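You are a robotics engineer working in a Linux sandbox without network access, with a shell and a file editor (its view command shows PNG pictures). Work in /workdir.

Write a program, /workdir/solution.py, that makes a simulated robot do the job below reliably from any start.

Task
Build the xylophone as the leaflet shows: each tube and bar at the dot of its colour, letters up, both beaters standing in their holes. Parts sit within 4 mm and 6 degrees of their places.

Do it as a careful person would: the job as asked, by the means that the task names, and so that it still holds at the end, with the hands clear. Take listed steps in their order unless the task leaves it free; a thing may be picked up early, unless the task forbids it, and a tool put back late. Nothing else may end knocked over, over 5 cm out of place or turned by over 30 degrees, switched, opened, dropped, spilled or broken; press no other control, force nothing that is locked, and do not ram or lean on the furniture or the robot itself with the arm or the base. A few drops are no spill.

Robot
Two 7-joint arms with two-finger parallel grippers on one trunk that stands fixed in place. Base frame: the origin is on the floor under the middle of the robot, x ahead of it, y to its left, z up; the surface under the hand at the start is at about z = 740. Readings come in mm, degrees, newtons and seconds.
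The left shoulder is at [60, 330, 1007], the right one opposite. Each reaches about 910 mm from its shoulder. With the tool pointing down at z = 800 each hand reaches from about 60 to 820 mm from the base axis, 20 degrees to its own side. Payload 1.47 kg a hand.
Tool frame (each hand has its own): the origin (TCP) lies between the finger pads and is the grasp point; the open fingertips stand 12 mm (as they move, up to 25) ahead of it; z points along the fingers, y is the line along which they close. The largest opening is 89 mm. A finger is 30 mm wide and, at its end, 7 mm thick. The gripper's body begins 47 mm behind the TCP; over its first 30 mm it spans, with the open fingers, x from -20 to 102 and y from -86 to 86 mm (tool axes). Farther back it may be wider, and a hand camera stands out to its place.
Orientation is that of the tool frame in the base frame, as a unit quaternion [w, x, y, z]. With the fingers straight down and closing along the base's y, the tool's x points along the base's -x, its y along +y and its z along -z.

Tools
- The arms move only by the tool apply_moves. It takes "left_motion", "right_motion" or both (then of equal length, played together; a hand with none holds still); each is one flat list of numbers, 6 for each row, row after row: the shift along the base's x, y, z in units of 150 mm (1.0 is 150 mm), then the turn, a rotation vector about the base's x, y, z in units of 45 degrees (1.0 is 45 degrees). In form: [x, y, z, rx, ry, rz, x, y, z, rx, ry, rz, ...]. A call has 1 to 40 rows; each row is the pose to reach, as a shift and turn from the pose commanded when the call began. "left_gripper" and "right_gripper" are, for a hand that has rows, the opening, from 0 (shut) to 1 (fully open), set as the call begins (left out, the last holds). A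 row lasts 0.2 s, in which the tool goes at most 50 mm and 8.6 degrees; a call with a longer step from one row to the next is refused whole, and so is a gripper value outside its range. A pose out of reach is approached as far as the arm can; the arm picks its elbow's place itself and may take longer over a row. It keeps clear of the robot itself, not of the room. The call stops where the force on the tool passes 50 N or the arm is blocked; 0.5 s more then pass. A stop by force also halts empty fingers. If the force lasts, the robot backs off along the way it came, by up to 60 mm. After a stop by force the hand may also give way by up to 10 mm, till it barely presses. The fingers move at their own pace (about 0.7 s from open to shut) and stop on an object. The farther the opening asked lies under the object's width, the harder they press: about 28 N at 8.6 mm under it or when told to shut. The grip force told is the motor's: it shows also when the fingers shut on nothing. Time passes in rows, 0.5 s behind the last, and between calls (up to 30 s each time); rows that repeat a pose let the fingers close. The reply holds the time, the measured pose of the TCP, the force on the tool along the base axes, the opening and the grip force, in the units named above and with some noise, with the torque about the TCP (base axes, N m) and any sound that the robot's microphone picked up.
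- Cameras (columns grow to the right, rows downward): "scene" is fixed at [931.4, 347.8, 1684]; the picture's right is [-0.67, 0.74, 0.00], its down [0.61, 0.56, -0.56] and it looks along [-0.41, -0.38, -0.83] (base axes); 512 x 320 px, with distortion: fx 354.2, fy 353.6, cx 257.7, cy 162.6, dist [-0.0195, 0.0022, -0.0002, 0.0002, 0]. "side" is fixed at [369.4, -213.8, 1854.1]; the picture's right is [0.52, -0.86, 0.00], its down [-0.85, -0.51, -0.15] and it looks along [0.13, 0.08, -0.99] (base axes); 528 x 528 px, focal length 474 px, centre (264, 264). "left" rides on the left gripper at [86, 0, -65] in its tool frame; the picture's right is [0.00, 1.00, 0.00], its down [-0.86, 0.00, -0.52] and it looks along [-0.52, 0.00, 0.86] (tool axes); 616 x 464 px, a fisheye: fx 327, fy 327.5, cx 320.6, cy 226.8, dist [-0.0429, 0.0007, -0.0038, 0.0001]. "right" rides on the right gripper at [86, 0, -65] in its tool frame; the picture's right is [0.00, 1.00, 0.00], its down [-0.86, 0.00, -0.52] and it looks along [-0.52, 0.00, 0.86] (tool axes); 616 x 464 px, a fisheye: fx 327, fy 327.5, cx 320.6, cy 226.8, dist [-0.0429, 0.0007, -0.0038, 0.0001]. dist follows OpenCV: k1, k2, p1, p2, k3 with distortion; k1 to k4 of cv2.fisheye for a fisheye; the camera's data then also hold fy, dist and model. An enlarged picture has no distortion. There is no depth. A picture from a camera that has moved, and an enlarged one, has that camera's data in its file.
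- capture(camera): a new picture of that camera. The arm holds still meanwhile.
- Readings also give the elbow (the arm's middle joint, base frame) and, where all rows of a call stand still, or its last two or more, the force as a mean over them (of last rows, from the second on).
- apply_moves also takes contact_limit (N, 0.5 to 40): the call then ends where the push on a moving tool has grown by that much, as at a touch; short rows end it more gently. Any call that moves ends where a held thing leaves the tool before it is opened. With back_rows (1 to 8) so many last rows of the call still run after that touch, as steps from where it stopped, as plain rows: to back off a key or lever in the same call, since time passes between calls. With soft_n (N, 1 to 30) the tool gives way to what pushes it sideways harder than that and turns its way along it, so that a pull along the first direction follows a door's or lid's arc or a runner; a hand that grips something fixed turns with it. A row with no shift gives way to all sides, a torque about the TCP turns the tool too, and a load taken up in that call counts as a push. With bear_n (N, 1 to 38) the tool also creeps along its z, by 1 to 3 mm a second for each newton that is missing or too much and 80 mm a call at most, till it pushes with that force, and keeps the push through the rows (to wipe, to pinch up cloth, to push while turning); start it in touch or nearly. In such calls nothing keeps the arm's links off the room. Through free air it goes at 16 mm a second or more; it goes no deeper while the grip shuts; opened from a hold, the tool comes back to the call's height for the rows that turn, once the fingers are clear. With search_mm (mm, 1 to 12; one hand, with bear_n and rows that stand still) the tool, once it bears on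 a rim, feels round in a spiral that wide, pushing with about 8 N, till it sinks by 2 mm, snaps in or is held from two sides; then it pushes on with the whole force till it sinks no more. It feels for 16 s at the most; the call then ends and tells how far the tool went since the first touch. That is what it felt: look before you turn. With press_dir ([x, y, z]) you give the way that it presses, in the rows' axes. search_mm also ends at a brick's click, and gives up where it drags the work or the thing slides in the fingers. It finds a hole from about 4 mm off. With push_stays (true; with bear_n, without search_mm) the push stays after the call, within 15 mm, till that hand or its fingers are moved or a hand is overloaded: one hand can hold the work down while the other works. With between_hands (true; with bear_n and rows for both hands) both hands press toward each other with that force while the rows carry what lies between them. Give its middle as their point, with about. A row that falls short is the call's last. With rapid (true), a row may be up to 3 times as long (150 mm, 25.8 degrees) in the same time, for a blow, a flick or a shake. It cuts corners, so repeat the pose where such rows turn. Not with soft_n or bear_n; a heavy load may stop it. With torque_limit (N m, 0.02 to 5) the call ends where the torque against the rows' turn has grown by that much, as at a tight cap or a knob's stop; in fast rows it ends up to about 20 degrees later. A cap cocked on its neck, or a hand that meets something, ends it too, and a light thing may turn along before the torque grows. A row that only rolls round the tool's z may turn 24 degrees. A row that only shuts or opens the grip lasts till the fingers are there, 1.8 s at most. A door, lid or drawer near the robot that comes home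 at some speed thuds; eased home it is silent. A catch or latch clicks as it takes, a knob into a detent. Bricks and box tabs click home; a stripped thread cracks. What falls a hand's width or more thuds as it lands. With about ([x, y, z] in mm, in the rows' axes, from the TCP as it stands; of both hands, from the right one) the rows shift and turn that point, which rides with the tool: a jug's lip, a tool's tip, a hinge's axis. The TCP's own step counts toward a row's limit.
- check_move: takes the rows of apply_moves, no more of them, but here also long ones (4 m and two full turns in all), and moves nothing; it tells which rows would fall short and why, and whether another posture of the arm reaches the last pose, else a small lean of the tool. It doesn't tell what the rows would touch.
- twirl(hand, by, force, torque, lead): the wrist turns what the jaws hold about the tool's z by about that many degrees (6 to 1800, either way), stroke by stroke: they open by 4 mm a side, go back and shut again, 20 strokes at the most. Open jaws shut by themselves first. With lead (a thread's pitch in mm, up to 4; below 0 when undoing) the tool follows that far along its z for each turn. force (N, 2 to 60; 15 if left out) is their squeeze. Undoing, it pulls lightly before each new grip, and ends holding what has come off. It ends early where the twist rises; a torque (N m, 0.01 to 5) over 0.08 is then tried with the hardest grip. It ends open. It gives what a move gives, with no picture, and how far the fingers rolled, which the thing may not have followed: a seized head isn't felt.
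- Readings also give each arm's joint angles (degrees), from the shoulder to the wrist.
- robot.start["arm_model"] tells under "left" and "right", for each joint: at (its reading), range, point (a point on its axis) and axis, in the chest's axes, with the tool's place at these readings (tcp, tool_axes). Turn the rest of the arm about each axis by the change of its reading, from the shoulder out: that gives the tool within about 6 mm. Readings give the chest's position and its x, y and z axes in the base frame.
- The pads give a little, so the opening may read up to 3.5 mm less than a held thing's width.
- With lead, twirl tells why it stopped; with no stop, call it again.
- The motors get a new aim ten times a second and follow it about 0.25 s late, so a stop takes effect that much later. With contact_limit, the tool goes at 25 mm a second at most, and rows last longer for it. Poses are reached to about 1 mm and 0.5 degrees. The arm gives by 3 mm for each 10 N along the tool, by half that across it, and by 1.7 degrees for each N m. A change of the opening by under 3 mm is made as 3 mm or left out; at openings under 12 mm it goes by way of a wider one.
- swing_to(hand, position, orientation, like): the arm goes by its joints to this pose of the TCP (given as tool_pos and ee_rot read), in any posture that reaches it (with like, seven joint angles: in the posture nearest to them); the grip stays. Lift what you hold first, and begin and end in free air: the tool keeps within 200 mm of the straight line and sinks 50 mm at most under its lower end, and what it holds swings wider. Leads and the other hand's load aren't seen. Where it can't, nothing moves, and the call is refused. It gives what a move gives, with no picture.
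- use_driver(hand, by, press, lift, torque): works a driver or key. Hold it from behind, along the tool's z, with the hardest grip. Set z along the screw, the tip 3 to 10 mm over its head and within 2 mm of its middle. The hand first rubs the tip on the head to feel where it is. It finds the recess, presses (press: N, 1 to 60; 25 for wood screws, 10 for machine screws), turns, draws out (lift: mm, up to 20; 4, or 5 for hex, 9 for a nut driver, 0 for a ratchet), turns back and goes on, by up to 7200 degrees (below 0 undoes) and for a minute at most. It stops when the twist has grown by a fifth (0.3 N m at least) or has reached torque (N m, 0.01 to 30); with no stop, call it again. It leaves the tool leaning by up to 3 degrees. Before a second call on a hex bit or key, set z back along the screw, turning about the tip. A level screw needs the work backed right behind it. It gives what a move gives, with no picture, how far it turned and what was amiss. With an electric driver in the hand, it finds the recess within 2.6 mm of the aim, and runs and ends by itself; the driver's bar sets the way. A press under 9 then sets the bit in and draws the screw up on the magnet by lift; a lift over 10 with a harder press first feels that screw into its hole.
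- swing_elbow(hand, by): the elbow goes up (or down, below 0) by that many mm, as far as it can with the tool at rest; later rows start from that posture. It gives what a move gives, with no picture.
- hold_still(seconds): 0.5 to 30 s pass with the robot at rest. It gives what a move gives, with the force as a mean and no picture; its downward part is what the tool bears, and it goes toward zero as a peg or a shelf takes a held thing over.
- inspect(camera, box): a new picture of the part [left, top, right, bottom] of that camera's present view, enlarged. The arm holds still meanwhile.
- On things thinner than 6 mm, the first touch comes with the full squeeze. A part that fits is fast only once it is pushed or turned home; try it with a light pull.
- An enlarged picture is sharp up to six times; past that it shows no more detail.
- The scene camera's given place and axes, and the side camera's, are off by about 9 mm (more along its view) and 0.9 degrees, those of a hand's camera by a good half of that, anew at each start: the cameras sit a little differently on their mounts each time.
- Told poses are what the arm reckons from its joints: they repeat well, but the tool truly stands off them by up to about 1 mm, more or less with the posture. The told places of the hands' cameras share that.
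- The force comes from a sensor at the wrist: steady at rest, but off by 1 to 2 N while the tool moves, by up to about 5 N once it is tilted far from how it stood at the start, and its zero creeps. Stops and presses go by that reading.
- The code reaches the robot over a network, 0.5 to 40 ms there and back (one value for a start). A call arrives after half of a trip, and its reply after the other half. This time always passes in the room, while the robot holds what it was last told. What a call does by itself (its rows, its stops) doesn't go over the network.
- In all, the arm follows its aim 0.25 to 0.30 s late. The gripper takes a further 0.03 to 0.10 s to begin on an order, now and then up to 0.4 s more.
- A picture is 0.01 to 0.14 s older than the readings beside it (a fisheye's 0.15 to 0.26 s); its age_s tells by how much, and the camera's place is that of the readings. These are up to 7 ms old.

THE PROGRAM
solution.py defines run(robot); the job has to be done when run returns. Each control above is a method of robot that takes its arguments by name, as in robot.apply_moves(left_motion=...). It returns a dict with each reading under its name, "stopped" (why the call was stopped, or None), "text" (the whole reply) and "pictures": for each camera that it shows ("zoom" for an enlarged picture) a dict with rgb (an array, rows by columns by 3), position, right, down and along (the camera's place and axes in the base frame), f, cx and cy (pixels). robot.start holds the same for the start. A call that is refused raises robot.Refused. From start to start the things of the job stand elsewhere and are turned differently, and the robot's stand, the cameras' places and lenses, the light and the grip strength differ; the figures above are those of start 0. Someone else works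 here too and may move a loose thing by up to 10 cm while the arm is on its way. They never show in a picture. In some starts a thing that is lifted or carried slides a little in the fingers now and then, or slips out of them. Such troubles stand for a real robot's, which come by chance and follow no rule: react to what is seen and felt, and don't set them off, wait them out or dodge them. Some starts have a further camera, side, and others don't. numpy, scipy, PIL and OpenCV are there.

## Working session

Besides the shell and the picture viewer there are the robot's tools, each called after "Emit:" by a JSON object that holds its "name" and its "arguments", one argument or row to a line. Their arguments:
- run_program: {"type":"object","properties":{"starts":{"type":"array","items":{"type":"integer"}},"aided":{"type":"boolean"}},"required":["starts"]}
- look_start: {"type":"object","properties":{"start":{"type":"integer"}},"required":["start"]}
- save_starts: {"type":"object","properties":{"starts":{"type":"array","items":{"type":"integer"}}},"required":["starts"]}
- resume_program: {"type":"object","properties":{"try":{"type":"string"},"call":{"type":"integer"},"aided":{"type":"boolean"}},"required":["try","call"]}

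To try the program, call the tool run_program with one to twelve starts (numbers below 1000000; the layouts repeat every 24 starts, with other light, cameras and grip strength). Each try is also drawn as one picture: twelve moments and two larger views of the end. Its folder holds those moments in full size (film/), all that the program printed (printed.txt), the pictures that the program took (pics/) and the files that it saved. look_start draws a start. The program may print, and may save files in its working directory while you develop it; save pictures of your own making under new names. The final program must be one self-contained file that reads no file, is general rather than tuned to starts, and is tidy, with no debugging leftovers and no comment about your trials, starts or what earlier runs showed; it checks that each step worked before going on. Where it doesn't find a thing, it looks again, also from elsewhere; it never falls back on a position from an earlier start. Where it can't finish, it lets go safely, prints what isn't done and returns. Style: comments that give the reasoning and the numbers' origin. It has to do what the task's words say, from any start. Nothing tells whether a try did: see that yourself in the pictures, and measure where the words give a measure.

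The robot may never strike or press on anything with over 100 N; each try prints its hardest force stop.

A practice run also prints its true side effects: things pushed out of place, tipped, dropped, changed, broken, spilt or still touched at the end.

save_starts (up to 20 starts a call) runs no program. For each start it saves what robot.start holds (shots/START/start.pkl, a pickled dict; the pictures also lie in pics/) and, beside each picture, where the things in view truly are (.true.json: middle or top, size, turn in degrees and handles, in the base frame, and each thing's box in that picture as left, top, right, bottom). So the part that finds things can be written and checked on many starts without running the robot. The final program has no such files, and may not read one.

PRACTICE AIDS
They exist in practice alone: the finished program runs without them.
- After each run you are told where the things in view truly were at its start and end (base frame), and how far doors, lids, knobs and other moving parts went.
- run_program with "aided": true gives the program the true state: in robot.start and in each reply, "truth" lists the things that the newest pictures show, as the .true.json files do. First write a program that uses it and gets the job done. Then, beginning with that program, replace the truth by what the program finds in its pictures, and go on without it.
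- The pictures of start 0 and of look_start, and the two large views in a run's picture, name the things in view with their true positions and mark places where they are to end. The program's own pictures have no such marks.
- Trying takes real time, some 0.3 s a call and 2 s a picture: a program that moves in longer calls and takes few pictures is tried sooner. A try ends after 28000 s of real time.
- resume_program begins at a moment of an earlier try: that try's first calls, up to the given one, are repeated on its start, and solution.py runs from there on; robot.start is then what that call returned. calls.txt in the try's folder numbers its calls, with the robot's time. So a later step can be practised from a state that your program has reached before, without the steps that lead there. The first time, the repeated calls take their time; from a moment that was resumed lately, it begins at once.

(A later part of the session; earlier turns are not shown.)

```bash
cd /workdir; cat src/a_head.py src/b_view.py src/c_frame.py
```

```text
"""Builds the xylophone in the leaflet's order: six tubes, six bars, two beaters.

Everything is found with the two hand cameras, by fitting the known shapes of the parts to
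the edges in a picture. Each camera's mount is first calibrated on the frame. For the tight
fits, the held part and the frame are measured in one and the same picture, so that errors of
the arm and of the camera's place cancel. Lengths are in mm, angles in degrees, and a pose is
a 4 x 4 matrix in the base frame unless said otherwise.
"""
import contextlib
import functools
import itertools
from collections import namedtuple

import cv2
import numpy as np
from scipy.ndimage import maximum_filter1d
from scipy.optimize import least_squares
from scipy.spatial.transform import Rotation

# ---------------------------------------------------------------- geometry

X, Y, Z = np.eye(3)
inv = np.linalg.inv
norm = np.linalg.norm


def pose(position=(0, 0, 0), axes=np.eye(3)):
    T = np.eye(4)
    T[:3, :3], T[:3, 3] = axes, position
    return T


def turn(axis, degrees):
    return pose(axes=Rotation.from_rotvec(np.multiply(axis, degrees), degrees=True).as_matrix())


def apply(T, points):
    return np.asarray(points, float) @ T[:3, :3].T + T[:3, 3]


def unit(v):
    return v / np.maximum(norm(v, axis=-1, keepdims=True), 1e-9)


def nudge(T, d):
    """T shifted by d[:3] and turned about its own origin by d[3:], both in base axes."""
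    return pose(T[:3, 3] + d[:3], turn(d[3:], 1)[:3, :3] @ T[:3, :3])


def gap(A, B):
    """The d for which nudge(A, d) is B."""
    rotation = Rotation.from_matrix(B[:3, :3] @ A[:3, :3].T)
    return np.r_[B[:3, 3] - A[:3, 3], rotation.as_rotvec(degrees=True)]


def raised(T, height):
    return pose(Z * height) @ T


def heading(v):
    return np.degrees(np.arctan2(v[1], v[0]))


def angle(a, b):
    return np.degrees(np.arccos(np.clip(unit(a) @ unit(b), -1, 1)))


def wrap(degrees):
    return (degrees + 180) % 360 - 180


def ramp(x, low, high):
    """0 at low, 1 at high, straight between."""
    return np.clip((x - low) / (high - low), 0, 1)


def grid(*axes):
    return np.stack(np.meshgrid(*axes, indexing="ij"), -1).reshape(-1, len(axes)).astype(float)


class Solid:
    """A box, or a cylinder along its z, that can be hit or can hide what lies behind it."""

    def __init__(self, T, low, high, round_=False):
        self.T = T @ pose(np.add(low, high) / 2)
        self.half = np.abs(np.subtract(high, low)) / 2
        self.round = round_
        extent = np.abs(self.T[:3, :3]) @ self.half
        self.low, self.high = self.T[:3, 3] - extent, self.T[:3, 3] + extent

    def local(self, points):
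        return (points - self.T[:3, 3]) @ self.T[:3, :3]

    def distance(self, points):
        """Below 0 for points inside."""
        x, y, z = np.tensordot(self.T[:3, :3].T, points - self.T[:3, 3], (1, -1))
        a = (np.sqrt(x * x + y * y) if self.round else np.abs(x)) - self.half[0]
        b = np.minimum(a, 0) if self.round else np.abs(y) - self.half[1]
        c = np.abs(z) - self.half[2]
        outside = np.sqrt(np.maximum(a, 0) ** 2 + np.maximum(b, 0) ** 2 + np.maximum(c, 0) ** 2)
        return outside + np.minimum(np.maximum(np.maximum(a, b), c), 0)

    def hides(self, eye, points, grow):
        """Whether the lines of sight pass through the solid, grown by so many mm."""
        start = self.local(eye)
        way = self.local(points) - start + 1e-9
        half = self.half + grow
        a, b = (-half - start) / way, (half - start) / way
        enter, leave = np.minimum(a, b), np.maximum(a, b)
        if self.round:
            square = (way[:, :2] ** 2).sum(1)
            middle = -way[:, :2] @ start[:2] / square
            spread = middle ** 2 - (start[:2] @ start[:2] - half[0] ** 2) / square
            spread = np.sign(spread) * np.sqrt(np.abs(spread))
            enter[:, :2], leave[:, :2] = (middle - spread)[:, None], (middle + spread)[:, None]
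        return np.maximum(enter.max(1), 0) < np.minimum(leave.min(1), 1)

    def surface(self, step):
        counts = np.ceil(2 * self.half / step).astype(int) + 1
        p = grid(*(np.linspace(-1, 1, n) for n in counts))
        p = p[np.abs(p).max(1) > 0.999]
        if self.round:
            flat = p[:, :2]
            p[:, :2] = unit(flat) * np.abs(flat).max(1, keepdims=True)
        return apply(self.T, p * self.half)


def cylinder(T, radius, z0, z1):
    return Solid(T, (-radius, -radius, z0), (radius, radius, z1), True)


def hidden(eye, points, solids, grow):
    out = np.zeros(len(points), bool)
    for solid in solids:
        out |= solid.hides(eye, points, grow)
    return out


def clearance(points, solids, enough=100.0):
    """The least distance from the points (last two axes) to any of the solids, up to enough."""
    least = np.full(points.shape[:-2], float(enough))
    flat = points.reshape(-1, 3).T.copy()
    low, high = flat.min(1) - enough, flat.max(1) + enough
    for solid in solids:
        if (solid.low < high).all() and (solid.high > low).all():
            least = np.minimum(least, solid.distance(points).min(-1))
    return least

# ---------------------------------------------------------------- pictures

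COLOURS = ("red", "orange", "yellow", "green", "blue", "purple")
# Middle and half-width of each paint's hue, and the saturation from which it begins to count
# and counts fully. Orange and yellow lie next to the wood, so they must be more saturated.
PAINT = {"red": (3, 15, 0.15, 0.35), "orange": (26, 13, 0.45, 0.62), "yellow": (51, 14, 0.22, 0.48),
         "green": (130, 40, 0.10, 0.25), "blue": (215, 20, 0.16, 0.32),
         "purple": (275, 28, 0.12, 0.28)}
# What an edge looks like on the way out: any change, brighter, much darker, or the paint ends.
ANY, BRIGHTER, STARK, PAINT_ENDS = range(4)


class View:
    """One picture of a hand camera, with the camera's corrected place."""

    def __init__(self, picture, mount, white, screens=()):
        axes = np.stack([picture["right"], picture["down"], picture["along"]], 1)
        self.told = pose(picture["position"], Rotation.from_matrix(axes).as_matrix())
        self.T = self.told @ nudge(np.eye(4), mount)
        self.eye = self.T[:3, 3]
        self.focal = np.array([picture["f"], picture.get("fy", picture["f"])])
        self.centre = np.array([picture["cx"], picture["cy"]])
        self.fisheye = picture["dist"] if picture.get("model") == "fisheye" else None
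        self.rgb = picture["rgb"].astype(np.float32) / 255 / np.float32(white)
        self.screens = list(screens)        # the own fingers, which hide a part of the picture
        smooth = cv2.GaussianBlur(self.rgb, (0, 0), 0.8)
        self.maps = {"rgb": self.rgb, "hsv": cv2.cvtColor(smooth, cv2.COLOR_RGB2HSV)}

    def project(self, points):
        c = (points - self.eye) @ self.T[:3, :3]
        side = np.hypot(c[..., 0], c[..., 1]) + 1e-9
        theta = np.arctan2(side, c[..., 2])
        if self.fisheye is None:
            radius = np.tan(np.minimum(theta, 1.4))
        else:
            radius = theta * np.polyval([*self.fisheye[::-1], 1], np.minimum(theta, 1.3) ** 2)
        return c[..., :2] * (radius / side)[..., None] * self.focal + self.centre

    def inside(self, uv, border=3):
        """In the picture, and in the circle that the fisheye lights (about 57 degrees)."""
        size = np.array(self.rgb.shape[1::-1])
        ok = ((uv > border) & (uv < size - 1 - border)).all(-1)
        if self.fisheye is not None:
            ok &= norm((uv - self.centre) / self.focal, axis=-1) < 0.96
        return ok

    def sees(self, points, screens=()):
        return (self.inside(self.project(points))
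                & ~hidden(self.eye, points, [*self.screens, *screens], 2.0))

    def map(self, name):
        """A picture that tells, from 0 to 1, how much each pixel looks like the named stuff."""
        if name not in self.maps:
            hue, saturation, value = cv2.split(self.map("hsv"))
            bright = value / np.percentile(value, 80)
            if name == "dark":      # grey or black, and darker than what lies round it
                against = value / (cv2.dilate(value, np.ones((61, 61))) + 0.02)
                result = ramp(against, 0.68, 0.45) * ramp(saturation * against, 0.20, 0.10)
            elif name == "uneven":  # near an edge; grain and noise stay below 0.05
                soft = np.sqrt(cv2.GaussianBlur(self.rgb, (0, 0), 1.5))
                spread = cv2.morphologyEx(soft, cv2.MORPH_GRADIENT, np.ones((5, 5)))
                result = ramp(spread.max(2), 0, 0.1)
            elif name == "wood":    # pale where the light is strong, unlike the dark floor
                result = (ramp(np.abs(hue - 38), 26, 16) * ramp(saturation, 0.06, 0.16)
                          * ramp(bright, 0.4, 0.65))
                result = np.maximum(result, 0.7 * ramp(value, 0.90, 0.97))
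            else:
                middle, width, low, high = PAINT[name]
                suits, glare = ramp(np.abs(wrap(hue - middle)), width, width / 2), 0
                if name == "yellow":    # glare turns this paint quite white
                    glare = 0.4 * ramp(value, 0.85, 0.95) * ramp(saturation, 0.3, 0.2)
                if name == "orange":    # and this one pale, but brighter than any wood
                    glare = 0.5 * suits * ramp(value, 0.8, 0.9) * ramp(bright, 1.25, 1.45)
                    # In the shade, wood reaches a saturation of 0.75 and the paint 0.85 and more.
                    # In the light, wood has a hue above 33 and the paint, however pale, below 31.
                    lit = ramp(bright, 0.65, 1.0)
                    saturation = saturation - 0.25 * (1 - lit) + 0.25 * lit * ramp(hue, 34, 26)
                result = suits * ramp(saturation, low, high) * ramp(bright, 0.08, 0.2)
                result = np.maximum(result, glare)
            self.maps[name] = result.astype(np.float32)
        return self.maps[name]

    def sample(self, name, uv):
        """The named map at pixels given as rows by columns by 2."""
        return cv2.remap(self.map(name), uv.astype(np.float32), None, cv2.INTER_LINEAR)

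    def share(self, name, points, screens=()):
        """The mean of a map over those of the points that are in sight (0 if none is)."""
        points = points[self.sees(points, screens)]
        return float(self.sample(name, self.project(points)[None]).mean()) if len(points) else 0.0


def white_of(rgb):
    """The camera's colour cast, taken from the grey table and the white leaflet."""
    pixels = rgb.reshape(-1, 3)[::7].astype(float)
    white = np.ones(3)
    for tolerance in (0.3, 0.15, 0.1):
        high, low = (pixels / white).max(1), (pixels / white).min(1)
        grey = pixels[(high > 60) & (high < 235) & (high - low < tolerance * high)]
        if len(grey) > 100:
            white = np.median(grey / grey.mean(1, keepdims=True), 0)
    return white


# A shape has edges, as seen from a given eye, and may have a paint. The edges are rows of:
# point, direction along the edge, direction outward, look.
Shape = namedtuple("Shape", "edges paint")


def line(a, b, outward, look, step=5.0):
    a, b = np.asarray(a, float), np.asarray(b, float)
    n = max(2, int(norm(b - a) / step))
    points = a + (b - a) * ((np.arange(n) + 0.5) / n)[:, None]
    return np.hstack([points, np.tile([*unit(b - a), *outward, look], (n, 1))])


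def arc(centre, radius, look, n, middle=0.0, span=360.0):
    a = np.radians(middle + span * ((np.arange(n) + 0.5) / n - 0.5))
    outward = np.stack([np.cos(a), np.sin(a), np.zeros(n)], 1)
    return np.hstack([centre + radius * outward, np.cross(Z, outward), outward,
                      np.full((n, 1), look)])


def flanks(eye, radius, z0, z1, look, step=3.0):
    """The two lines along which the eye sees a cylinder about the z axis end."""
    spread = np.degrees(np.arccos(radius / max(radius, norm(eye[:2]))))
    sides = [turn(Z, heading(eye) + s * spread)[:3, 0] for s in (1, -1)]
    return np.vstack([line(radius * n + Z * z0, radius * n + Z * z1, n, look, step) for n in sides])


def placed_edges(T, edges):
    turned = edges[:, 3:9].reshape(-1, 3) @ T[:3, :3].T
    return np.hstack([apply(T, edges[:, :3]), turned.reshape(-1, 6), edges[:, 9:]])


def match_edges(view, edges, paint, reach):
    """Looks across each model edge, reach pixels each way, for the step that suits it best.

    Returns the pixels found, the directions looked in, and how clear each step is (0 to 1).
    """
    points, look = edges[:, :3], edges[:, 9:]
    uv = view.project(points)
    along = unit(view.project(points + 0.2 * edges[:, 3:6]) - uv)
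    across = along[:, ::-1] * [1, -1]
    across *= np.where(((view.project(points + 0.2 * edges[:, 6:9]) - uv) * across).sum(1) < 0,
                       -1, 1)[:, None]
    steps = np.arange(-reach - 1, reach + 1.01, 0.5)
    ray = uv[:, None] + steps[None, :, None] * across[:, None]
    rgb = sum(view.sample("rgb", ray + k * along[:, None]) for k in (-1, 0, 1)) / 3
    change = np.sqrt(rgb[:, 4:]) - np.sqrt(rgb[:, :-4])     # the root lifts edges in the shade
    ray, steps = ray[:, 2:-2], steps[2:-2]
    strength, plain = norm(change, axis=2), norm(rgb[:, 4:] - rgb[:, :-4], axis=2)
    rises = change.sum(2) > 0
    falls_far = ~rises * ramp(plain, 0.07, 0.16)
    suits = np.where(look == BRIGHTER, rises, np.where(look == STARK, falls_far, 1))
    if paint:
        # Glare can bleach the paint, so a step without it still counts for a little.
        drop = (view.sample(paint, ray - 2.5 * across[:, None])
                - view.sample(paint, ray + 2.5 * across[:, None]))
        suits = np.where(look == PAINT_ENDS, np.clip(0.3 + drop, 0.05, 1), suits)
    peak = np.zeros(strength.shape, bool)
    peak[:, 1:-1] = (strength[:, 1:-1] >= strength[:, :-2]) & (strength[:, 1:-1] > strength[:, 2:])
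    worth = peak * suits * strength / (strength + 0.12)
    best = (worth * np.exp(-(steps / reach) ** 2)).argmax(1)
    # The root also shifts an edge toward its dark side, so its place comes from the plain values.
    rows = np.arange(len(best))
    near = np.clip(best[:, None] + np.arange(-2, 3), 1, len(steps) - 2)
    top = near[rows, plain[rows[:, None], near].argmax(1)]
    a, b, c = (plain[rows, top + k] for k in (-1, 0, 1))
    offset = steps[top] + np.clip(0.25 * (a - c) / np.minimum(a - 2 * b + c, -1e-6), -0.25, 0.25)
    return uv + offset[:, None] * across, across, ramp(worth[rows, best], 0.04, 0.25)


class Fit:
    """A shape's pose, refined on the edges of one picture.

    slack holds how far the guess may be off (three shifts and three turns, along the given
    axes); reach is how far, in mm, the edges are looked for at first. support is the share of
    the visible edges that were found where the fitted shape puts them.
    """

    def __init__(self, view, shape, guess, slack, reach=4.0, screens=(), axes=np.eye(3)):
        self.view, self.T, self.support, self.count = view, guess, 0.0, 0
        prior = np.kron(np.eye(2), axes.T) / np.asarray(slack, float)[:, None]
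        scale = view.focal[0] / norm(guess[:3, 3] - view.eye)
        widths = np.geomspace(max(3.0, reach * scale), 2.5, 5).round()      # ever more narrowly
        for width in np.repeat(widths, [2, 1, 2, 1, 2]):
            local = shape.edges(apply(inv(self.T), view.eye))
            local = local[view.sees(apply(self.T, local[:, :3]), screens)]
            if len(local) < 12:
                return
            self.points = local[:, :3]
            self.found, self.across, self.clear = match_edges(
                view, placed_edges(self.T, local), shape.paint, width)
            for _ in range(3):
                self.improve(guess, prior, width / 4)
        self.count = len(local)
        self.support = float((self.clear * (np.abs(self.misfit(self.T)) < 1.2)).mean())

    def misfit(self, T):
        return ((self.view.project(apply(T, self.points)) - self.found) * self.across).sum(1)

    def improve(self, guess, prior, outlier):
        """One Gauss-Newton step. Neighbouring samples err alike, hence a whole pixel as error."""
        error = self.misfit(self.T)
        slope = np.stack([self.misfit(nudge(self.T, d)) - error for d in np.eye(6) * 0.01], 1) * 100
        weight = np.sqrt(self.clear) / (1 + (error / outlier) ** 2)
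        A = np.vstack([slope * weight[:, None], prior])
        b = np.r_[error * weight, prior @ gap(guess, self.T)]
        self.T = nudge(self.T, -np.linalg.lstsq(A, b, rcond=None)[0])


def scan(view, layers, centre, radius, yaws, cell, count, screens=()):
    """Slides and turns a template over the picture, as seen from above.

    A layer is (map's name, points, weight); the points' x and y count from the thing's origin
    and their z is the height in the room. Points out of sight score a fixed 0.3, so a thing
    that is partly hidden can still win. Returns the best places as (score, x, y, yaw).
    """
    n = int(radius / cell)
    pad = int(max(norm(points[:, :2], axis=1).max() for _, points, _ in layers) / cell) + 2
    ticks = np.arange(-n - pad, n + pad + 1) * cell
    plans, taps = {}, []
    for name, points, weight in layers:
        for point in points:
            key = (name, 3 * round(point[2] / 3))
            if key not in plans:
                plane = grid(ticks + centre[0], ticks + centre[1], [key[1]])
                uv = view.project(plane).reshape(len(ticks), -1, 2)
                seen = view.sees(plane, screens).reshape(len(ticks), -1)
                plan = np.where(seen, view.sample(name, uv), 0.3).astype(np.float32)
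                plans[key] = cv2.GaussianBlur(plan, (0, 0), 0.6)
            taps.append((plans[key], point, np.float32(weight / len(points))))
    spots = np.array([point for _, point, _ in taps])
    size = 2 * n + 1
    scores = np.zeros((len(yaws), size, size), np.float32)
    for score, yaw in zip(scores, yaws):
        cells = (apply(turn(Z, yaw), spots)[:, :2] / cell).round().astype(int) + pad
        for (plan, _, weight), (i, j) in zip(taps, cells):
            score += weight * plan[i:i + size, j:j + size]
    best = []
    for _ in range(count):
        k, i, j = np.unravel_index(scores.argmax(), scores.shape)
        best.append((float(scores[k, i, j]), centre[0] + (i - n) * cell, centre[1] + (j - n) * cell,
                     float(yaws[k])))
        near = int(15 / cell)
        alike = np.abs(wrap(np.asarray(yaws) - yaws[k])) < 25
        scores[alike, max(0, i - near):i + near + 1, max(0, j - near):j + near + 1] = -9
    return best


# ---------------------------------------------------------------- the frame

# The sizes of the frame and the parts were measured in calibrated pictures of the hand cameras.
TABLE = 740.0
DECK = TABLE + 98.0


class Frame:
    """Origin: the middle of the deck's top; x runs from the red end to the beaters' block."""

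    paint = None
    HALF_LENGTH, HALF_WIDTH = 170.0, 70.0
    SLOT_X = -138.0 + 46.0 * np.arange(6)
    PIN_Y = 53.0 - 2.8 * np.arange(6)           # the rails run through the pins
    RAIL_TOP, FELT, PIN_TOP = 20.0, 2.0, 42.0
    HOLE_RADIUS, DOT_Y = 14.0, -64.5
    SOCKETS = np.array([[147.0, 35.0, 0.0], [147.0, -35.0, 0.0]])
    SOCKET_RADIUS, SOCKET_DEPTH = 4.2, 47.5

    def __init__(self):
        self.T = None
        slope = heading([self.SLOT_X[5] - self.SLOT_X[0], self.PIN_Y[5] - self.PIN_Y[0]])
        self.rails = [pose((-24, s * 46.06, 0)) @ turn(Z, s * slope) for s in (1, -1)]
        self.socket = Shape(lambda eye: arc(0 * Z, self.SOCKET_RADIUS, BRIGHTER, 60), None)

    def rail_solids(self, T):
        return [Solid(T @ rail, (-138, -5, 0), (138, 5, self.RAIL_TOP)) for rail in self.rails]

    def pin_solids(self, T, slots=range(6)):
        return [cylinder(T @ pose((self.SLOT_X[i], s * self.PIN_Y[i], 0)), 2, self.RAIL_TOP,
                         self.PIN_TOP) for i in slots for s in (1, -1)]

    def solids(self, T):
        body = Solid(T, (-self.HALF_LENGTH, -self.HALF_WIDTH, TABLE - DECK),
                     (self.HALF_LENGTH, self.HALF_WIDTH, 0))
        return [body, *self.rail_solids(T), *self.pin_solids(T)]

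    def edges(self, eye):
        a, b = self.HALF_LENGTH, self.HALF_WIDTH
        flat = [line((-a, s * b, 0), (a, s * b, 0), s * Y, ANY) for s in (1, -1)]
        flat += [line((s * a, -b, 0), (s * a, b, 0), s * X, ANY) for s in (1, -1)]
        flat += [arc(X * x, self.HOLE_RADIUS, BRIGHTER, 20) for x in self.SLOT_X]
        flat += [arc((x, self.DOT_Y, 0), 5, ANY, 8) for x in self.SLOT_X]
        flat += [arc(socket, self.SOCKET_RADIUS, BRIGHTER, 16) for socket in self.SOCKETS]
        flat += [line((-155, -58.8, 0), (114, -58.8, 0), Y, BRIGHTER),
                 line((115, -69, 0), (115, -60, 0), X, BRIGHTER, 2)]
        flat = np.vstack(flat)
        edges = [flat[~hidden(eye, flat[:, :3], self.rail_solids(np.eye(4)), 1.2)]]
        for rail in self.rails:
            seen_from = apply(inv(rail), eye)
            for out, a, b, step in ((Y, (-135, 5), (135, 5), 6), (-Y, (-135, -5), (135, -5), 6),
                                    (X, (138, -4), (138, 4), 2), (-X, (-138, -4), (-138, 4), 2)):
                # On the side that faces the eye, the dark felt ends at its lower edge.
                z = self.RAIL_TOP - self.FELT * ((seen_from - (*a, 0)) @ out > 0)
                edges.append(placed_edges(rail, line((*a, z), (*b, z), out, BRIGHTER, step)))
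        return np.vstack(edges)

    def template(self, bars):
        """Wood with dark rails and a dark strip; bars are the slots whose bars lie on it."""
        def bare(points):
            covered = (np.abs(points[:, :1] - self.SLOT_X[list(bars)]) < 20).any(1)
            return points[~covered] + Z * DECK

        wood = bare(np.vstack([grid(np.arange(-160, 115, 23), [-22, 22, 64], [0]),
                               grid([128, 145, 162], [-60, -15, 15, 60], [0])]))
        dark = bare(np.vstack([*(apply(rail, grid(np.arange(-135, 136, 11.5), [0], [self.RAIL_TOP]))
                                 for rail in self.rails),
                               grid(self.SLOT_X[:5] + 23, [self.DOT_Y], [0])]))
        around = bare(np.vstack([grid([-180, 180], [-50, 0, 50], [0]),
                                 grid(np.arange(-150, 160, 50), [-80, 80], [0])]))
        layers = [("wood", wood, 1.0), ("dark", dark, 1.0), ("wood", dark, -0.5),
                  ("wood", around, -0.3)]
        bar_top = grid([-9, 9], [-60, -25, 25, 60], [DECK + 34])
        return layers + [(COLOURS[i], bar_top + X * self.SLOT_X[i], 0.2) for i in bars]


class Board:
    """The tubes and beaters come on it. Origin: on the table, between the beaters' holes."""

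    paint = "wood"
    FRONT, HALF_WIDTH, THICK = -245.0, 80.0, 15.0
    BLOCK = np.array([25.0, HALF_WIDTH, 45.0])      # holds the beaters, 80 mm apart

    def __init__(self):
        self.block, self.slab = [], []      # its two solids, once it is found

    def put(self, T):
        self.block = [Solid(T, self.BLOCK * [-1, -1, 0], self.BLOCK)]
        self.slab = [Solid(T, (self.FRONT, -self.HALF_WIDTH, 0), (0, self.HALF_WIDTH, self.THICK))]

    def level(self, point):
        """The height of the board or the table under the point."""
        return TABLE + self.THICK * (clearance(np.array([[*point[:2], TABLE + 5]]), self.slab) < 0)

    def edges(self, eye):
        a, b = self.FRONT, self.HALF_WIDTH
        edges = []
        for out, start, end in ((Y, (a, b), (-40, b)), (-Y, (a, -b), (-40, -b)),
                                (-X, (a, -b), (a, b))):
            z = self.THICK * ((eye - (*start, 0)) @ out < 0)        # the outline, of top or wall
            edges.append(line((*start, z), (*end, z), out, PAINT_ENDS))
        return np.vstack(edges)


def calibrate(fits):
    """The camera's mount error and the frame's pose, from fits of the frame seen from all round.

    Returns both, and how far the worst fit is then off, in units of the expected error.
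    """
    def frame_pose(x):
        return pose((x[6], x[7], DECK)) @ turn(Z, x[8])

    def misfits(x):
        mount = nudge(np.eye(4), x[:6])
        gaps = [gap(frame_pose(x), fit.view.told @ mount @ inv(fit.view.T) @ fit.T) for fit in fits]
        return np.ravel(np.divide(gaps, [1, 1, 1.5, 0.3, 0.3, 0.15]))   # mostly the arm's errors

    start = np.r_[np.zeros(6), fits[0].T[:2, 3], heading(fits[0].T[:3, 0])]
    # The mount itself is told to about 5 mm and 0.4 degrees along each axis.
    x = least_squares(lambda x: np.r_[misfits(x), x[:3] / 5, x[3:6] / 0.4], start).x
    return x[:6], frame_pose(x), np.abs(misfits(x)).max()
```

```bash
cd /workdir; cat src/d_parts.py
```

```text
# ---------------------------------------------------------------- the parts

def ring(radius, z, n=12):
    return arc(Z * z, radius, ANY, n)[:, :3]


def rim(eye, radius, z, face, n):
    """The edge where a cylinder about z meets its end face, which looks up (1) or down (-1)."""
    edges = arc(Z * z, radius, PAINT_ENDS, n)
    to_eye = eye - edges[:, :3]
    wall_seen, face_seen = (to_eye * edges[:, 6:9]).sum(1) > 0, to_eye[:, 2] * face > 0
    edges[wall_seen & face_seen, 9] = ANY
    edges[wall_seen != face_seen, 8] = face
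    return edges[wall_seen | face_seen]


# A way to hold a part: its pose in the tool's frame, the distance of the pads, and a cost.
Grip = namedtuple("Grip", "T span cost")


def pinch(point, attitude, bearing, tilt, depth, span, cost):
    """A grip on that point of a part that lies turned by attitude.

    The pads' lowest corner goes so deep below the point, which stays 8 mm from their side.
    """
    x, a = -np.clip(tilt / 4, -7, 7), np.radians(abs(tilt))
    z = fingertip(span) - (depth - (15 - abs(x)) * np.sin(a)) / np.cos(a)
    T = pose((x, 0, z)) @ inv(tool_axes(bearing, tilt)) @ attitude @ pose(-point)
    return Grip(T, span, cost)


class Part:
    """What tubes, bars and beaters have in common.

    T is the pose last seen, None if unknown; the part's z points up when it is built in. Its
    leads are the points that enter first, and travel is the way from there to its place.
    """

    spins = range(0, 360, 15)       # turns about its z that change nothing
    skews = [0]                     # how askew the hand may come; the closing fingers then turn it
    leanings = [turn(Y, a) for a in (68, 110, 45, 135, 14)]     # how it may lie against things
    floor = TABLE + 3               # between the table and the boards on it
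    comes = 1                       # in how many of its attitudes it may be laid out
    lift = 30.0                     # takes it clear of what it stands in
    leeway = [(0, np.eye(4))]       # the leans with which it may go in, and their costs
    play = [3, 1, 3, 0.7, 3, 0.7]   # how it may sit off in the fingers, in the tool's axes
    clearance = 0.75                # to each side, between its leads and the frame
    # From where it enters to where it is first measured, clear of the pins if the frame has moved.
    lookout = Z * 50

    def __init__(self, slot, name, last_seen):
        self.slot, self.name, self.last_seen = slot, name, np.array(last_seen, float)
        self.T, self.seated = None, False
        self.missed = []            # the tool's poses at which it couldn't be taken or put
        self.fumbles = 0            # how often in a row it couldn't be taken
        self.stood = []             # where it has been and couldn't be taken to its place from

    def lose(self, where):
        self.T, self.last_seen = None, where[:2]

    def points(self, T):
        return np.vstack([solid.surface(8) for solid in self.solids(T)])

    def resting(self, attitude, level):
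        """Its pose, turned so, with its middle over x = y = 0 and its lowest point on the level."""
        T = attitude @ pose(-self.middle)
        return raised(T, level - self.points(T)[:, 2].min())

    def rests(self):
        """How it can rest on the table, the way in which it comes first."""
        return [self.resting(attitude, self.floor) for attitude in self.attitudes]

    def odd_rests(self):
        """Where else a fall can leave it: in a hole, on the frame or on other parts, leaning."""
        levels = (DECK, DECK + Frame.RAIL_TOP, DECK + Frame.PIN_TOP, TABLE + 35)
        return [raised(np.eye(4), DECK + self.place[2, 3]),
                *(self.resting(A, level) for level in levels for A in self.attitudes),
                *(self.resting(A, level) for level in (self.floor, DECK) for A in self.leanings)]

    def yaws(self, rest, step):
        return np.arange(0, self.spins[1] if abs(rest[2, 2]) > 0.999 else 360, step)

    def template(self, rest):
        """Its stuff where it shows from above, and none of it round about."""
        on, off = self.outline(rest)
        return [(self.stuff, apply(rest, on), 1.0), (self.stuff, apply(rest, off), -0.7)]

    def in_sight(self, view, T, screens):
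        """The share of its edges that the picture can show."""
        return view.sees(apply(T, self.edges(apply(inv(T), view.eye))[:, :3]), screens).mean()

    def likeness(self, view, T, screens):
        """How much its upper side looks like its stuff. Its walls reflect what lies round it."""
        upper = apply(T, self.outline(T)[0])
        shares = {c: view.share(c, upper, screens) for c in {*COLOURS, self.stuff}}
        # In the shade, yellow is half orange; so other paints count only half.
        return shares.pop(self.stuff) - max(shares.values()) / 2

    def right_way(self, view, T, screens):
        """The pose, put right where the shape alone leaves it open."""
        return T

    def judge(self, view, guess, screens):
        """Fits it near the guess. Returns a mark from 0 to 1 and the pose."""
        def stands(T, lean):
            return len(self.spins) > 2 and abs(T[2, 2]) > np.cos(np.radians(lean))

        def plumb_fit(T):
            plumb = pose(T[:3, 3]) @ turn(X, 0 if T[2, 2] > 0 else 180)
            return Fit(view, self, plumb, [10, 10, 3, 0.3, 0.3, 1], 5, screens)

        # A picture hardly tells how a round part leans, but one that stands is nearly always plumb.
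        if stands(guess, 4):
            fit = plumb_fit(guess)
        else:
            fit = Fit(view, self, guess, [8] * 6, 5, screens)
            if 0.3 < fit.support < 0.9:
                fit = max(fit, Fit(view, self, fit.T, [8] * 6, 5, screens), key=lambda f: f.support)
            if stands(fit.T, 16) and (plumb := plumb_fit(fit.T)).support > fit.support - 0.15:
                fit = plumb
        mark = (fit.support * ramp(self.likeness(view, fit.T, screens), 0, 0.25)
                * ramp(self.in_sight(view, fit.T, screens), 0.2, 0.6))
        # Where it was seen before, clear edges are enough: glare or the fingers may hide the paint.
        unmoved = guess is self.T and norm(gap(guess, fit.T)[:3]) < 10
        if unmoved and fit.support > 0.82 and fit.count > 40:
            mark = fit.support
        # The distance is what a picture tells worst, and nothing lies below the table's top.
        sight = view.eye - apply(fit.T, self.middle)
        sunk = max(0, TABLE - self.points(fit.T)[:, 2].min())
        return (mark * ramp(sunk, 30, 12),
                self.right_way(view, pose(sight * sunk / sight[2]) @ fit.T, screens))

    def shake(self, view, mark, T, screens):
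        """A fit may settle in a wrong attitude; so it is begun anew from all round."""
        while 0.2 < mark < 0.88:
            away = unit(apply(T, self.middle) - view.eye)
            turns = [np.eye(4), *(turn(axis, a) for axis in (X, Y) for a in (13, -13, 27, -27))]
            guesses = [pose(away * d) @ T @ pose(self.middle) @ A @ pose(-self.middle)
                       for A in turns for d in (8, -6)]
            best = max((self.judge(view, guess, screens) for guess in guesses), key=lambda s: s[0])
            if best[0] < mark + 0.05:
                break
            mark, T = best
        return mark, T

    def sightings(self, view, rest, centre, radius, screens):
        """Marks and poses of what looks most like it, resting that way near the centre."""
        yaws = self.yaws(rest, 15 if rest[2, 2] > 0.9 and len(self.spins) > 2 else 6)
        spots = scan(view, self.template(rest), centre, radius, yaws, 2.5, 5, screens[:1])
        return [self.judge(view, pose((x, y, 0)) @ turn(Z, yaw) @ rest, screens)
                for score, x, y, yaw in spots if score > 0.2]

    def sits(self, view, place, screens):
        """Whether it is seen in its place, and the right way up.

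        Level and so low, it can only be in its hole or on its pins, whose play is under 2 mm.
        """
        fit = Fit(view, self, place, [4, 4, 4, 3, 3, 3], 6, screens)
        off = gap(place, self.right_way(view, fit.T, screens))
        level_and_low = norm(off[3:]) < 4.5 and abs(off[2]) < 4.5
        return fit.support > 0.65 and norm(off[:2]) < 8 and level_and_low


class Tube(Part):
    """Origin: the middle of its open top. It hangs in its hole by the collar."""

    LENGTHS = (86.0, 77.0, 68.0, 57.0, 51.0, 43.0)
    COLLAR, COLLAR_HEIGHT, BODY, BORE = 16.5, 13.5, 13.25, 11.4     # radii, but for the height
    BOTTOM = 2.0

    def __init__(self, slot):
        super().__init__(slot, f"{COLOURS[slot]} tube", (560, 250))
        self.length = self.LENGTHS[slot]
        self.paint = self.stuff = COLOURS[slot]
        self.middle = -Z * self.length / 2
        self.place = pose((Frame.SLOT_X[slot], 0, self.COLLAR_HEIGHT))
        self.travel = self.length - self.COLLAR_HEIGHT
        self.leads = np.array([[0, 0, -self.length]])
        lying = turn(Y, 90 + np.degrees((self.BODY - self.COLLAR) / self.travel))
        self.attitudes = [np.eye(4), lying, turn(X, 180)]
        # Costs and attitudes in which it may be set down for a new grip, which comes from +x.
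        self.stands = [(0, np.eye(4)), (10, lying)]

    def solids(self, T):
        return [cylinder(T, self.COLLAR, -self.COLLAR_HEIGHT, 0),
                cylinder(T, self.BODY, -self.length, -self.COLLAR_HEIGHT)]

    def edges(self, eye):
        floor = arc(Z * (self.BOTTOM - self.length), self.BORE, STARK, 36)
        mouth = eye + (floor[:, :3] - eye) * eye[2] / (eye[2] - floor[:, 2:3])
        floor = floor[(norm(mouth, axis=1) < self.BORE - 1.2) & (eye[2] > 0)]
        edges = [rim(eye, self.COLLAR, 0, 1, 48),
                 flanks(eye, self.COLLAR, -self.COLLAR_HEIGHT, 0, PAINT_ENDS)]
        if eye[2] > 0.15 * norm(eye):
            edges.append(arc(0 * Z, self.BORE, BRIGHTER, 36))
        # Where the floor shows through the mouth, it tells best how the tube leans: the outer
        # wall is then seen at a graze, and mirrors what lies behind it.
        if len(floor) < 8:
            edges += [rim(eye, self.BODY, -self.length, -1, 48),
                      flanks(eye, self.BODY, -self.length, -self.COLLAR_HEIGHT, PAINT_ENDS, 2.5)]
        edges = np.vstack(edges)
        behind = hidden(eye, edges[:, :3] + edges[:, 6:9] * 0.5, self.solids(np.eye(4)), -0.1)
        return np.vstack([edges[~behind], floor])

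    def outline(self, rest):
        if rest[2, 2] > 0.85:
            return ring(14, 0), np.vstack([ring(21, 0), ring(5, 0, 4)])
        if rest[2, 2] < -0.85:
            return np.vstack([ring(9, -self.length), ring(14, -7)]), ring(22, -self.length)
        z, up = np.linspace(-self.length + 4, -4, 6), turn(Z, heading(rest[2]))
        return (apply(up, np.vstack([grid([10], [-8, 0, 8], z), grid([8], [-13, 13], [-4, -9])])),
                apply(up, np.vstack([grid([0], [-21, 21], z), grid([0], [-17, 17], z[:2]),
                                     grid([0], [-8, 0, 8], [7, -self.length - 7])])))

    def grips(self):
        collar, span = -Z * self.COLLAR_HEIGHT / 2, 2 * self.COLLAR
        # Standing, by the collar at the pads' ends, so that the fingers clear the rails.
        # Next to a wall it goes off the pads' middle, so that they don't stand out beyond it.
        tilts = ((33, 14, 0), (41, 14, 0.3), (24, 13, 0.6), (48, 15, 1), (10, 12, 1.5),
                 (31, 20, 3), (0, 14, 3), (-7, 14, 3.5), (-15, 14, 4))      # with depths and costs
        grips = [Grip(pose((x, 0, z + x * np.tan(np.radians(tilt)))) @ inv(tool_axes(0, tilt)),
                      span, cost + abs(x) / 2) for x in (0, 5, -5) for tilt, z, cost in tilts]
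        grips += [pinch(collar, turn(Y, 90), bearing, tilt, depth, span, cost + (11 - depth) / 2)
                  for bearing, tilt, cost in LYING for depth in (11, 7)]
        # By its foot, upended or with the collar in a corner; or end to end, along a wall.
        foot, width = Z * (6 - self.length), 2 * self.BODY
        grips += [pinch(foot, turn(X, 180), 0, tilt, 11, width, 5) for tilt in (55, 65, -33)]
        grips += [pinch(foot + Z * up, turn(Y, 90), bearing, tilt, 7, width, cost + 3)
                  for bearing, tilt, cost in LYING[5:] for up in (8, 0)]
        return grips + [pinch(self.middle, turn(Y, 90), bearing, 15, 9, self.length, 7)
                        for bearing in (90, -90) if self.length < OPEN - 8]


# Bearings, tilts and costs of grips on a round part that lies with its top toward +x. Standing
# it up is a quarter turn: the hand leans to one side first, as far as the camera's bracket lets
# it, and ends leaning to the other. The last four only serve to turn it round on the table.
LYING = ((0, -35, 2), (0, -29, 2.3), (0, -20, 3.5), (180, 55, 3), (180, 63, 3.3),
         (0, 31, 4), (180, 31, 4), (0, 5, 4.5), (180, 5, 4.5))


class Bar(Part):
    """Origin: the middle of the face with the letter; y runs along the bar."""

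    LENGTHS = (190.0, 179.0, 169.0, 155.0, 147.0, 134.0)
    WIDTH, THICK, HOLE = 32.0, 14.0, 3.6
    spins = (0, 180)
    skews = (0, 15, -15, 25, -25, 35, -35)      # so the hand's tilt gains reach across the bar
    attitudes = [np.eye(4), turn(Y, 24), turn(Y, 90)]
    leanings = [turn(X, pitch) @ turn(Y, roll) for pitch, roll in
                ((18, 0), (0, 55), (38, 0), (15, 30), (15, -30), (60, 0), (25, 90))]
    # Flat; rolled or steep, to topple on its back when let go; or letter down, to be turned round.
    stands = [(0, np.eye(4)), (8, turn(Y, 45)), (8, turn(Y, -45)),
              *((pitch / 4, turn(X, pitch)) for pitch in (52, 62, 72)),
              (25, turn(Z, 90) @ turn(Y, 180))]
    floor = TABLE + 8               # the rack's rails are 13 mm high
    comes = 2
    travel = Frame.PIN_TOP - Frame.RAIL_TOP
    leeway = [(0, np.eye(4)), (3, turn(Y, 7)), (3, turn(Y, -7))]
    play = [3, 1.5, 3, 4, 4, 4]
    clearance = 1.6

    def __init__(self, slot):
        super().__init__(slot, f"{COLOURS[slot]} bar", (620, -300))
        self.length = self.LENGTHS[slot]
        self.paint = self.stuff = COLOURS[slot]
        self.place = pose((Frame.SLOT_X[slot], 0, Frame.RAIL_TOP + self.THICK))
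        self.leads = grid([0], Frame.PIN_Y[slot] * np.array([1, -1]), [-self.THICK])
        self.middle = -Z * self.THICK / 2
        self.half = np.array([self.WIDTH, self.length, self.THICK]) / 2
        self.lookout = Z * self.length / 2      # clear of the pins even if it has swung down

    def solids(self, T):
        return [Solid(T, self.middle - self.half, self.middle + self.half)]

    def edges(self, eye):
        faces = [s * axis for axis in (X, Y, Z) for s in (1, -1)]
        # How wide each face looks, in mm. The far edge of a mere sliver can't be told apart.
        shown = [(unit(eye - self.middle - n * self.half) @ n)
                 * (self.WIDTH if n[2] else self.THICK) for n in faces]
        edges = []
        for (a, wide_a), (b, wide_b) in itertools.combinations(zip(faces, shown), 2):
            if a @ b == 0 and max(wide_a, wide_b) > 4:
                corner, along = self.middle + (a + b) * self.half, np.cross(a, b) * self.half
                if min(wide_a, wide_b) > 0:
                    outward, look = (b if wide_a > wide_b else a), ANY
                else:
                    outward, look = a + b, PAINT_ENDS
                edges.append(line(corner - along * 0.95, corner + along * 0.95, outward, look,
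                                  4 if along[1] else 2.5))
        for z, wide in ((0, shown[4]), (-self.THICK, shown[5])):
            if wide > 8:
                edges += [arc((0, y, z), self.HOLE, BRIGHTER, 14) for y in self.leads[:, 1]]
        return np.vstack(edges)

    def outline(self, rest):
        y = np.array([-0.46, -0.36, -0.17, 0.17, 0.36, 0.46]) * self.length
        ends = np.array([-1, 1]) * (self.length / 2 + 8)
        if abs(rest[2, 2]) > 0.5 * abs(rest[2, 0]):
            z = [0 if rest[2, 2] > 0 else -self.THICK]
            return (grid([-11, 11], y, z),
                    np.vstack([grid([-24, 24], y, z), grid([-10, 0, 10], ends, z)]))
        x = [np.sign(rest[2, 0]) * self.WIDTH / 2]      # it lies on its narrow side
        return (grid(x, y, [-4, -10]),
                np.vstack([grid(x, y, [8, -22]), grid(x, ends, [-4, -7, -10])]))

    def right_way(self, view, T, screens):
        """Its shape is the same either way up; only the white letter tells."""
        over = T @ pose(2 * self.middle) @ turn(Y, 180)
        facing, other = (T, over) if apply(inv(T), view.eye)[2] > self.middle[2] else (over, T)
        patch = apply(facing, grid(np.arange(-8, 9), np.arange(-7, 8), [0]))
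        grazing = angle(view.eye - facing[:3, 3], facing[:3, 2]) > 62
        if grazing or not view.sees(patch, screens).all():
            return T
        pale = np.sqrt(view.sample("rgb", view.project(patch).reshape(17, 15, 2))).min(2)
        # Thin pale strokes: a letter gives 0.11 and more, plain paint 0.06 at most.
        strokes = np.percentile(cv2.morphologyEx(pale, cv2.MORPH_TOPHAT, np.ones((7, 7))), 90)
        if strokes > 0.08:
            return facing
        return other if strokes < 0.05 and np.median(pale) < 0.85 else T     # unless glare hides it

    def grip(self, side, along, tilt, lean, depth, cost):
        """Across the bar, from the side that a turn about its length brings up, and tilted along
        it. At no lean the fingers' lowest corner goes so deep below that side."""
        top = turn(Y, side)
        height, width = np.abs(top[:3, 2]) @ self.half, 2 * np.abs(top[:3, 0]) @ self.half
        sine, cosine = np.sin(np.radians(tilt)), np.cos(np.radians(tilt))
        hand = (pose(self.middle + Y * along) @ top @ turn(Z, 90) @ turn(X, lean)
                @ pose((-14 * sine, 0, height - depth + 15 * sine + fingertip(width) * cosine))
                @ tool_axes(0, tilt))
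        bite = depth - width / 2 * np.sin(np.radians(abs(lean)))       # of the higher finger
        cost += (abs(tilt - 31) / 30 + abs(lean) / 6 + abs(along) / 40
                 + 3 * ramp(bite, 14, 2) + 20 * ramp(bite, 5, 2) ** 2)
        return Grip(inv(hand), 2 * np.abs(hand[:3, 1]) @ self.half, cost)

    def grips(self):
        # A lean gains reach or suits a bar that lies rolled; the pads then pinch two opposite
        # edges, and friction holds them. One that lies letter down is taken steeply by an end.
        end, product = self.length / 2 - 20, itertools.product
        ways = [*product([0], (0, -25, 25), (31, 44, 54, 16, 0),
                         (0, 6, -6, 11, -11, 16, -16, 20, -20), (14, 11, 8), [0]),
                *product([0], (0, -25, 25), (31, 50), (19, -19, 27, -27, 35, -35), (19, 16), [1]),
                *product([0], (end, -end), (31, 50, 5), (0, 14, -14), (11, 8), [1]),
                *product([90, -90], (0, end, -end), (31, 50, 5), (0, 20, -20), [13], [4]),
                *product([180], [-end], (64, 56, 48), [0], [11], [1]),
                *product([180], (0, end, -end), (31, 50, 5), (0, 14, -14), [11], [3])]
        return [self.grip(*way) for way in ways]


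class Beater(Part):
    """Origin: the middle of its ball."""

    BALL, SHAFT, length = 11.8, 3.5, 173.0          # two radii, and from the origin to the tip
    attitudes = [np.eye(4), turn(Y, 87.2)]
    stands = [((87 - lean) / 2, turn(Y, lean)) for lean in (87.2, 72, 57)]
    travel = Frame.SOCKET_DEPTH
    lift = 50.0
    middle = 0 * Z
    paint, stuff = "wood", "dark"

    def __init__(self, slot, board):
        super().__init__(slot, f"beater {slot + 1}", (690, 280))
        self.board = board
        socket = Frame.SOCKETS[slot]
        self.place = pose(socket + Z * (self.length - self.travel))
        self.leads = np.array([[0, 0, -self.length]])
        # Its tip hardly shows against the deck, but well against the purple bar, beside the letter.
        self.lookout = np.array([Frame.SLOT_X[5], socket[1] * 0.6, 54]) - socket
        self.ball, self.shaft = Shape(self.ball_edges, None), Shape(self.shaft_edges, None)
        self.tip = Shape(self.tip_edges, self.paint)

    def solids(self, T):
        return [cylinder(T, self.BALL, -8, 8), cylinder(T, 9, -self.BALL, self.BALL),
                cylinder(T, self.SHAFT, -self.length, -self.BALL)]

    def ball_edges(self, eye):
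        seen = min(self.BALL / norm(eye), 0.9)
        circle = arc(Z * self.BALL * seen, self.BALL * np.sqrt(1 - seen ** 2), BRIGHTER, 40)
        return placed_edges(turn(Z, heading(eye)) @ turn(Y, angle(Z, eye)), circle)

    def shaft_edges(self, eye, top=-BALL):
        edges = flanks(eye, self.SHAFT, -self.length, top, ANY, 6)
        return edges[norm(np.cross(unit(edges[:, :3] - eye), eye), axis=1) > 1.1 * self.BALL]

    def tip_edges(self, eye):
        end = arc(-Z * self.length, self.SHAFT, PAINT_ENDS, 30, heading(eye), 150)
        end[:, 8] = -1
        lower = self.shaft_edges(eye, -130)
        return np.vstack([end, lower]) if len(lower) else lower        # or the ball hides it

    def edges(self, eye):
        return np.vstack([self.ball_edges(eye), self.shaft_edges(eye)])

    def outline(self, rest):
        level = pose(axes=rest[:3, :3].T)
        return apply(level, np.vstack([ring(9, 0), ring(4, 0, 4)])), apply(level, ring(17, 0))

    def judge(self, view, guess, screens):
        # It can only stand in a hole, which keeps it plumb and hides its end.
        if guess[2, 2] > 0.8:
            guess = guess if guess[2, 2] > 0.999 else pose(guess[:3, 3])
            screens = [*screens, cylinder(guess, 20, -self.length - 10, self.travel - self.length)]
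        mark, T = super().judge(view, guess, screens)
        # Any two lines could pass for the shaft, so the ball has to be there too.
        ball = Fit(view, self.ball, T, [1] * 6, 1, screens)
        # Lying, its shadow makes the ball look larger, and so up to 12 mm higher, than it is.
        level = self.board.level(T[:3, 3])
        if abs(T[2, 2]) < 0.25 and T[2, 3] < level + 26:
            sight = (T[:3, 3] - view.eye) / (T[2, 3] - view.eye[2])
            lying = turn(Z, heading(T[:3, 2])) @ self.attitudes[1]
            guess = pose(T[:3, 3] + sight * (level + self.BALL - T[2, 3])) @ lying
            T = Fit(view, self, guess, [4, 4, 0.3, 0.3, 0.3, 4], 3, screens).T
        # It can't stand on its ball, which would roll away.
        return mark * ramp(ball.support * ball.count, 8, 20) * (T[2, 2] > -0.8), T

    def sightings(self, view, rest, centre, radius, screens):
        """First the ball, then the direction in which a strip of wood leads away from it."""
        sightings = []
        balls = scan(view, self.template(rest), centre, radius, [0], 2.5, 5, screens[:1])
        for score, x, y, _ in balls:
            ball = Fit(view, self.ball, pose((x, y, 0)) @ rest, [10] * 6, 5, screens)
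            if score < 0.2 or ball.support < 0.6:
                continue
            start = raised(rest, ball.T[2, 3] - rest[2, 3])
            shaft, beside = (apply(start, grid([0], y, np.arange(-20, -self.length, -12)))
                             for y in ([0], [-10, 10]))
            layers = [("wood", shaft, 1), ("wood", beside, -0.5), ("uneven", shaft, 0.5),
                      ("uneven", beside, -0.5)]
            x, y = ball.T[:2, 3]
            yaws = [0] if rest[2, 2] > 0.99 else [
                way[-1] for way in scan(view, layers, (x, y), 0, np.arange(0, 360, 1.5), 2, 3)]
            sightings += [self.judge(view, pose((x, y, 0)) @ turn(Z, yaw) @ start, screens)
                          for yaw in yaws]
        return sightings

    def sits(self, view, place, screens):
        """It can't stand there but in its hole, whose play lets the ball stray by 5 mm."""
        ball = Fit(view, self.ball, place, [6, 6, 3, 1, 1, 1], 7, screens)
        off = gap(place, ball.T)
        return ball.support > 0.6 and norm(off[:2]) < 9 and abs(off[2]) < 5

    def grips(self):
        # By the ball. Held upright at tilts of 36 to 58 degrees, it would hide its tip.
        span = 2 * self.BALL
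        grips = [Grip(pose(Z * 12) @ inv(tool_axes(0, tilt)), span, cost)
                 for tilt, cost in ((15, 0), (24, 0.3), (31, 1.5))]
        # Lying, also by the shaft; far down it only to turn it round, as the ball blocks the view.
        for down, depth, extra in ((0, 9, 0), (0, 6, 1.5), (0, 3, 6), (45, 7, 2), (45, 2.5, 5),
                                   (90, 5, 4), (90, 2, 7), (125, 3.5, 7)):
            width = 2 * self.SHAFT if down else span
            grips += [pinch(-Z * down, turn(Y, 90), bearing, tilt, depth, width, cost + extra)
                      for bearing, tilt, cost in LYING[1 if down < 90 else 5:]]
        return grips
```

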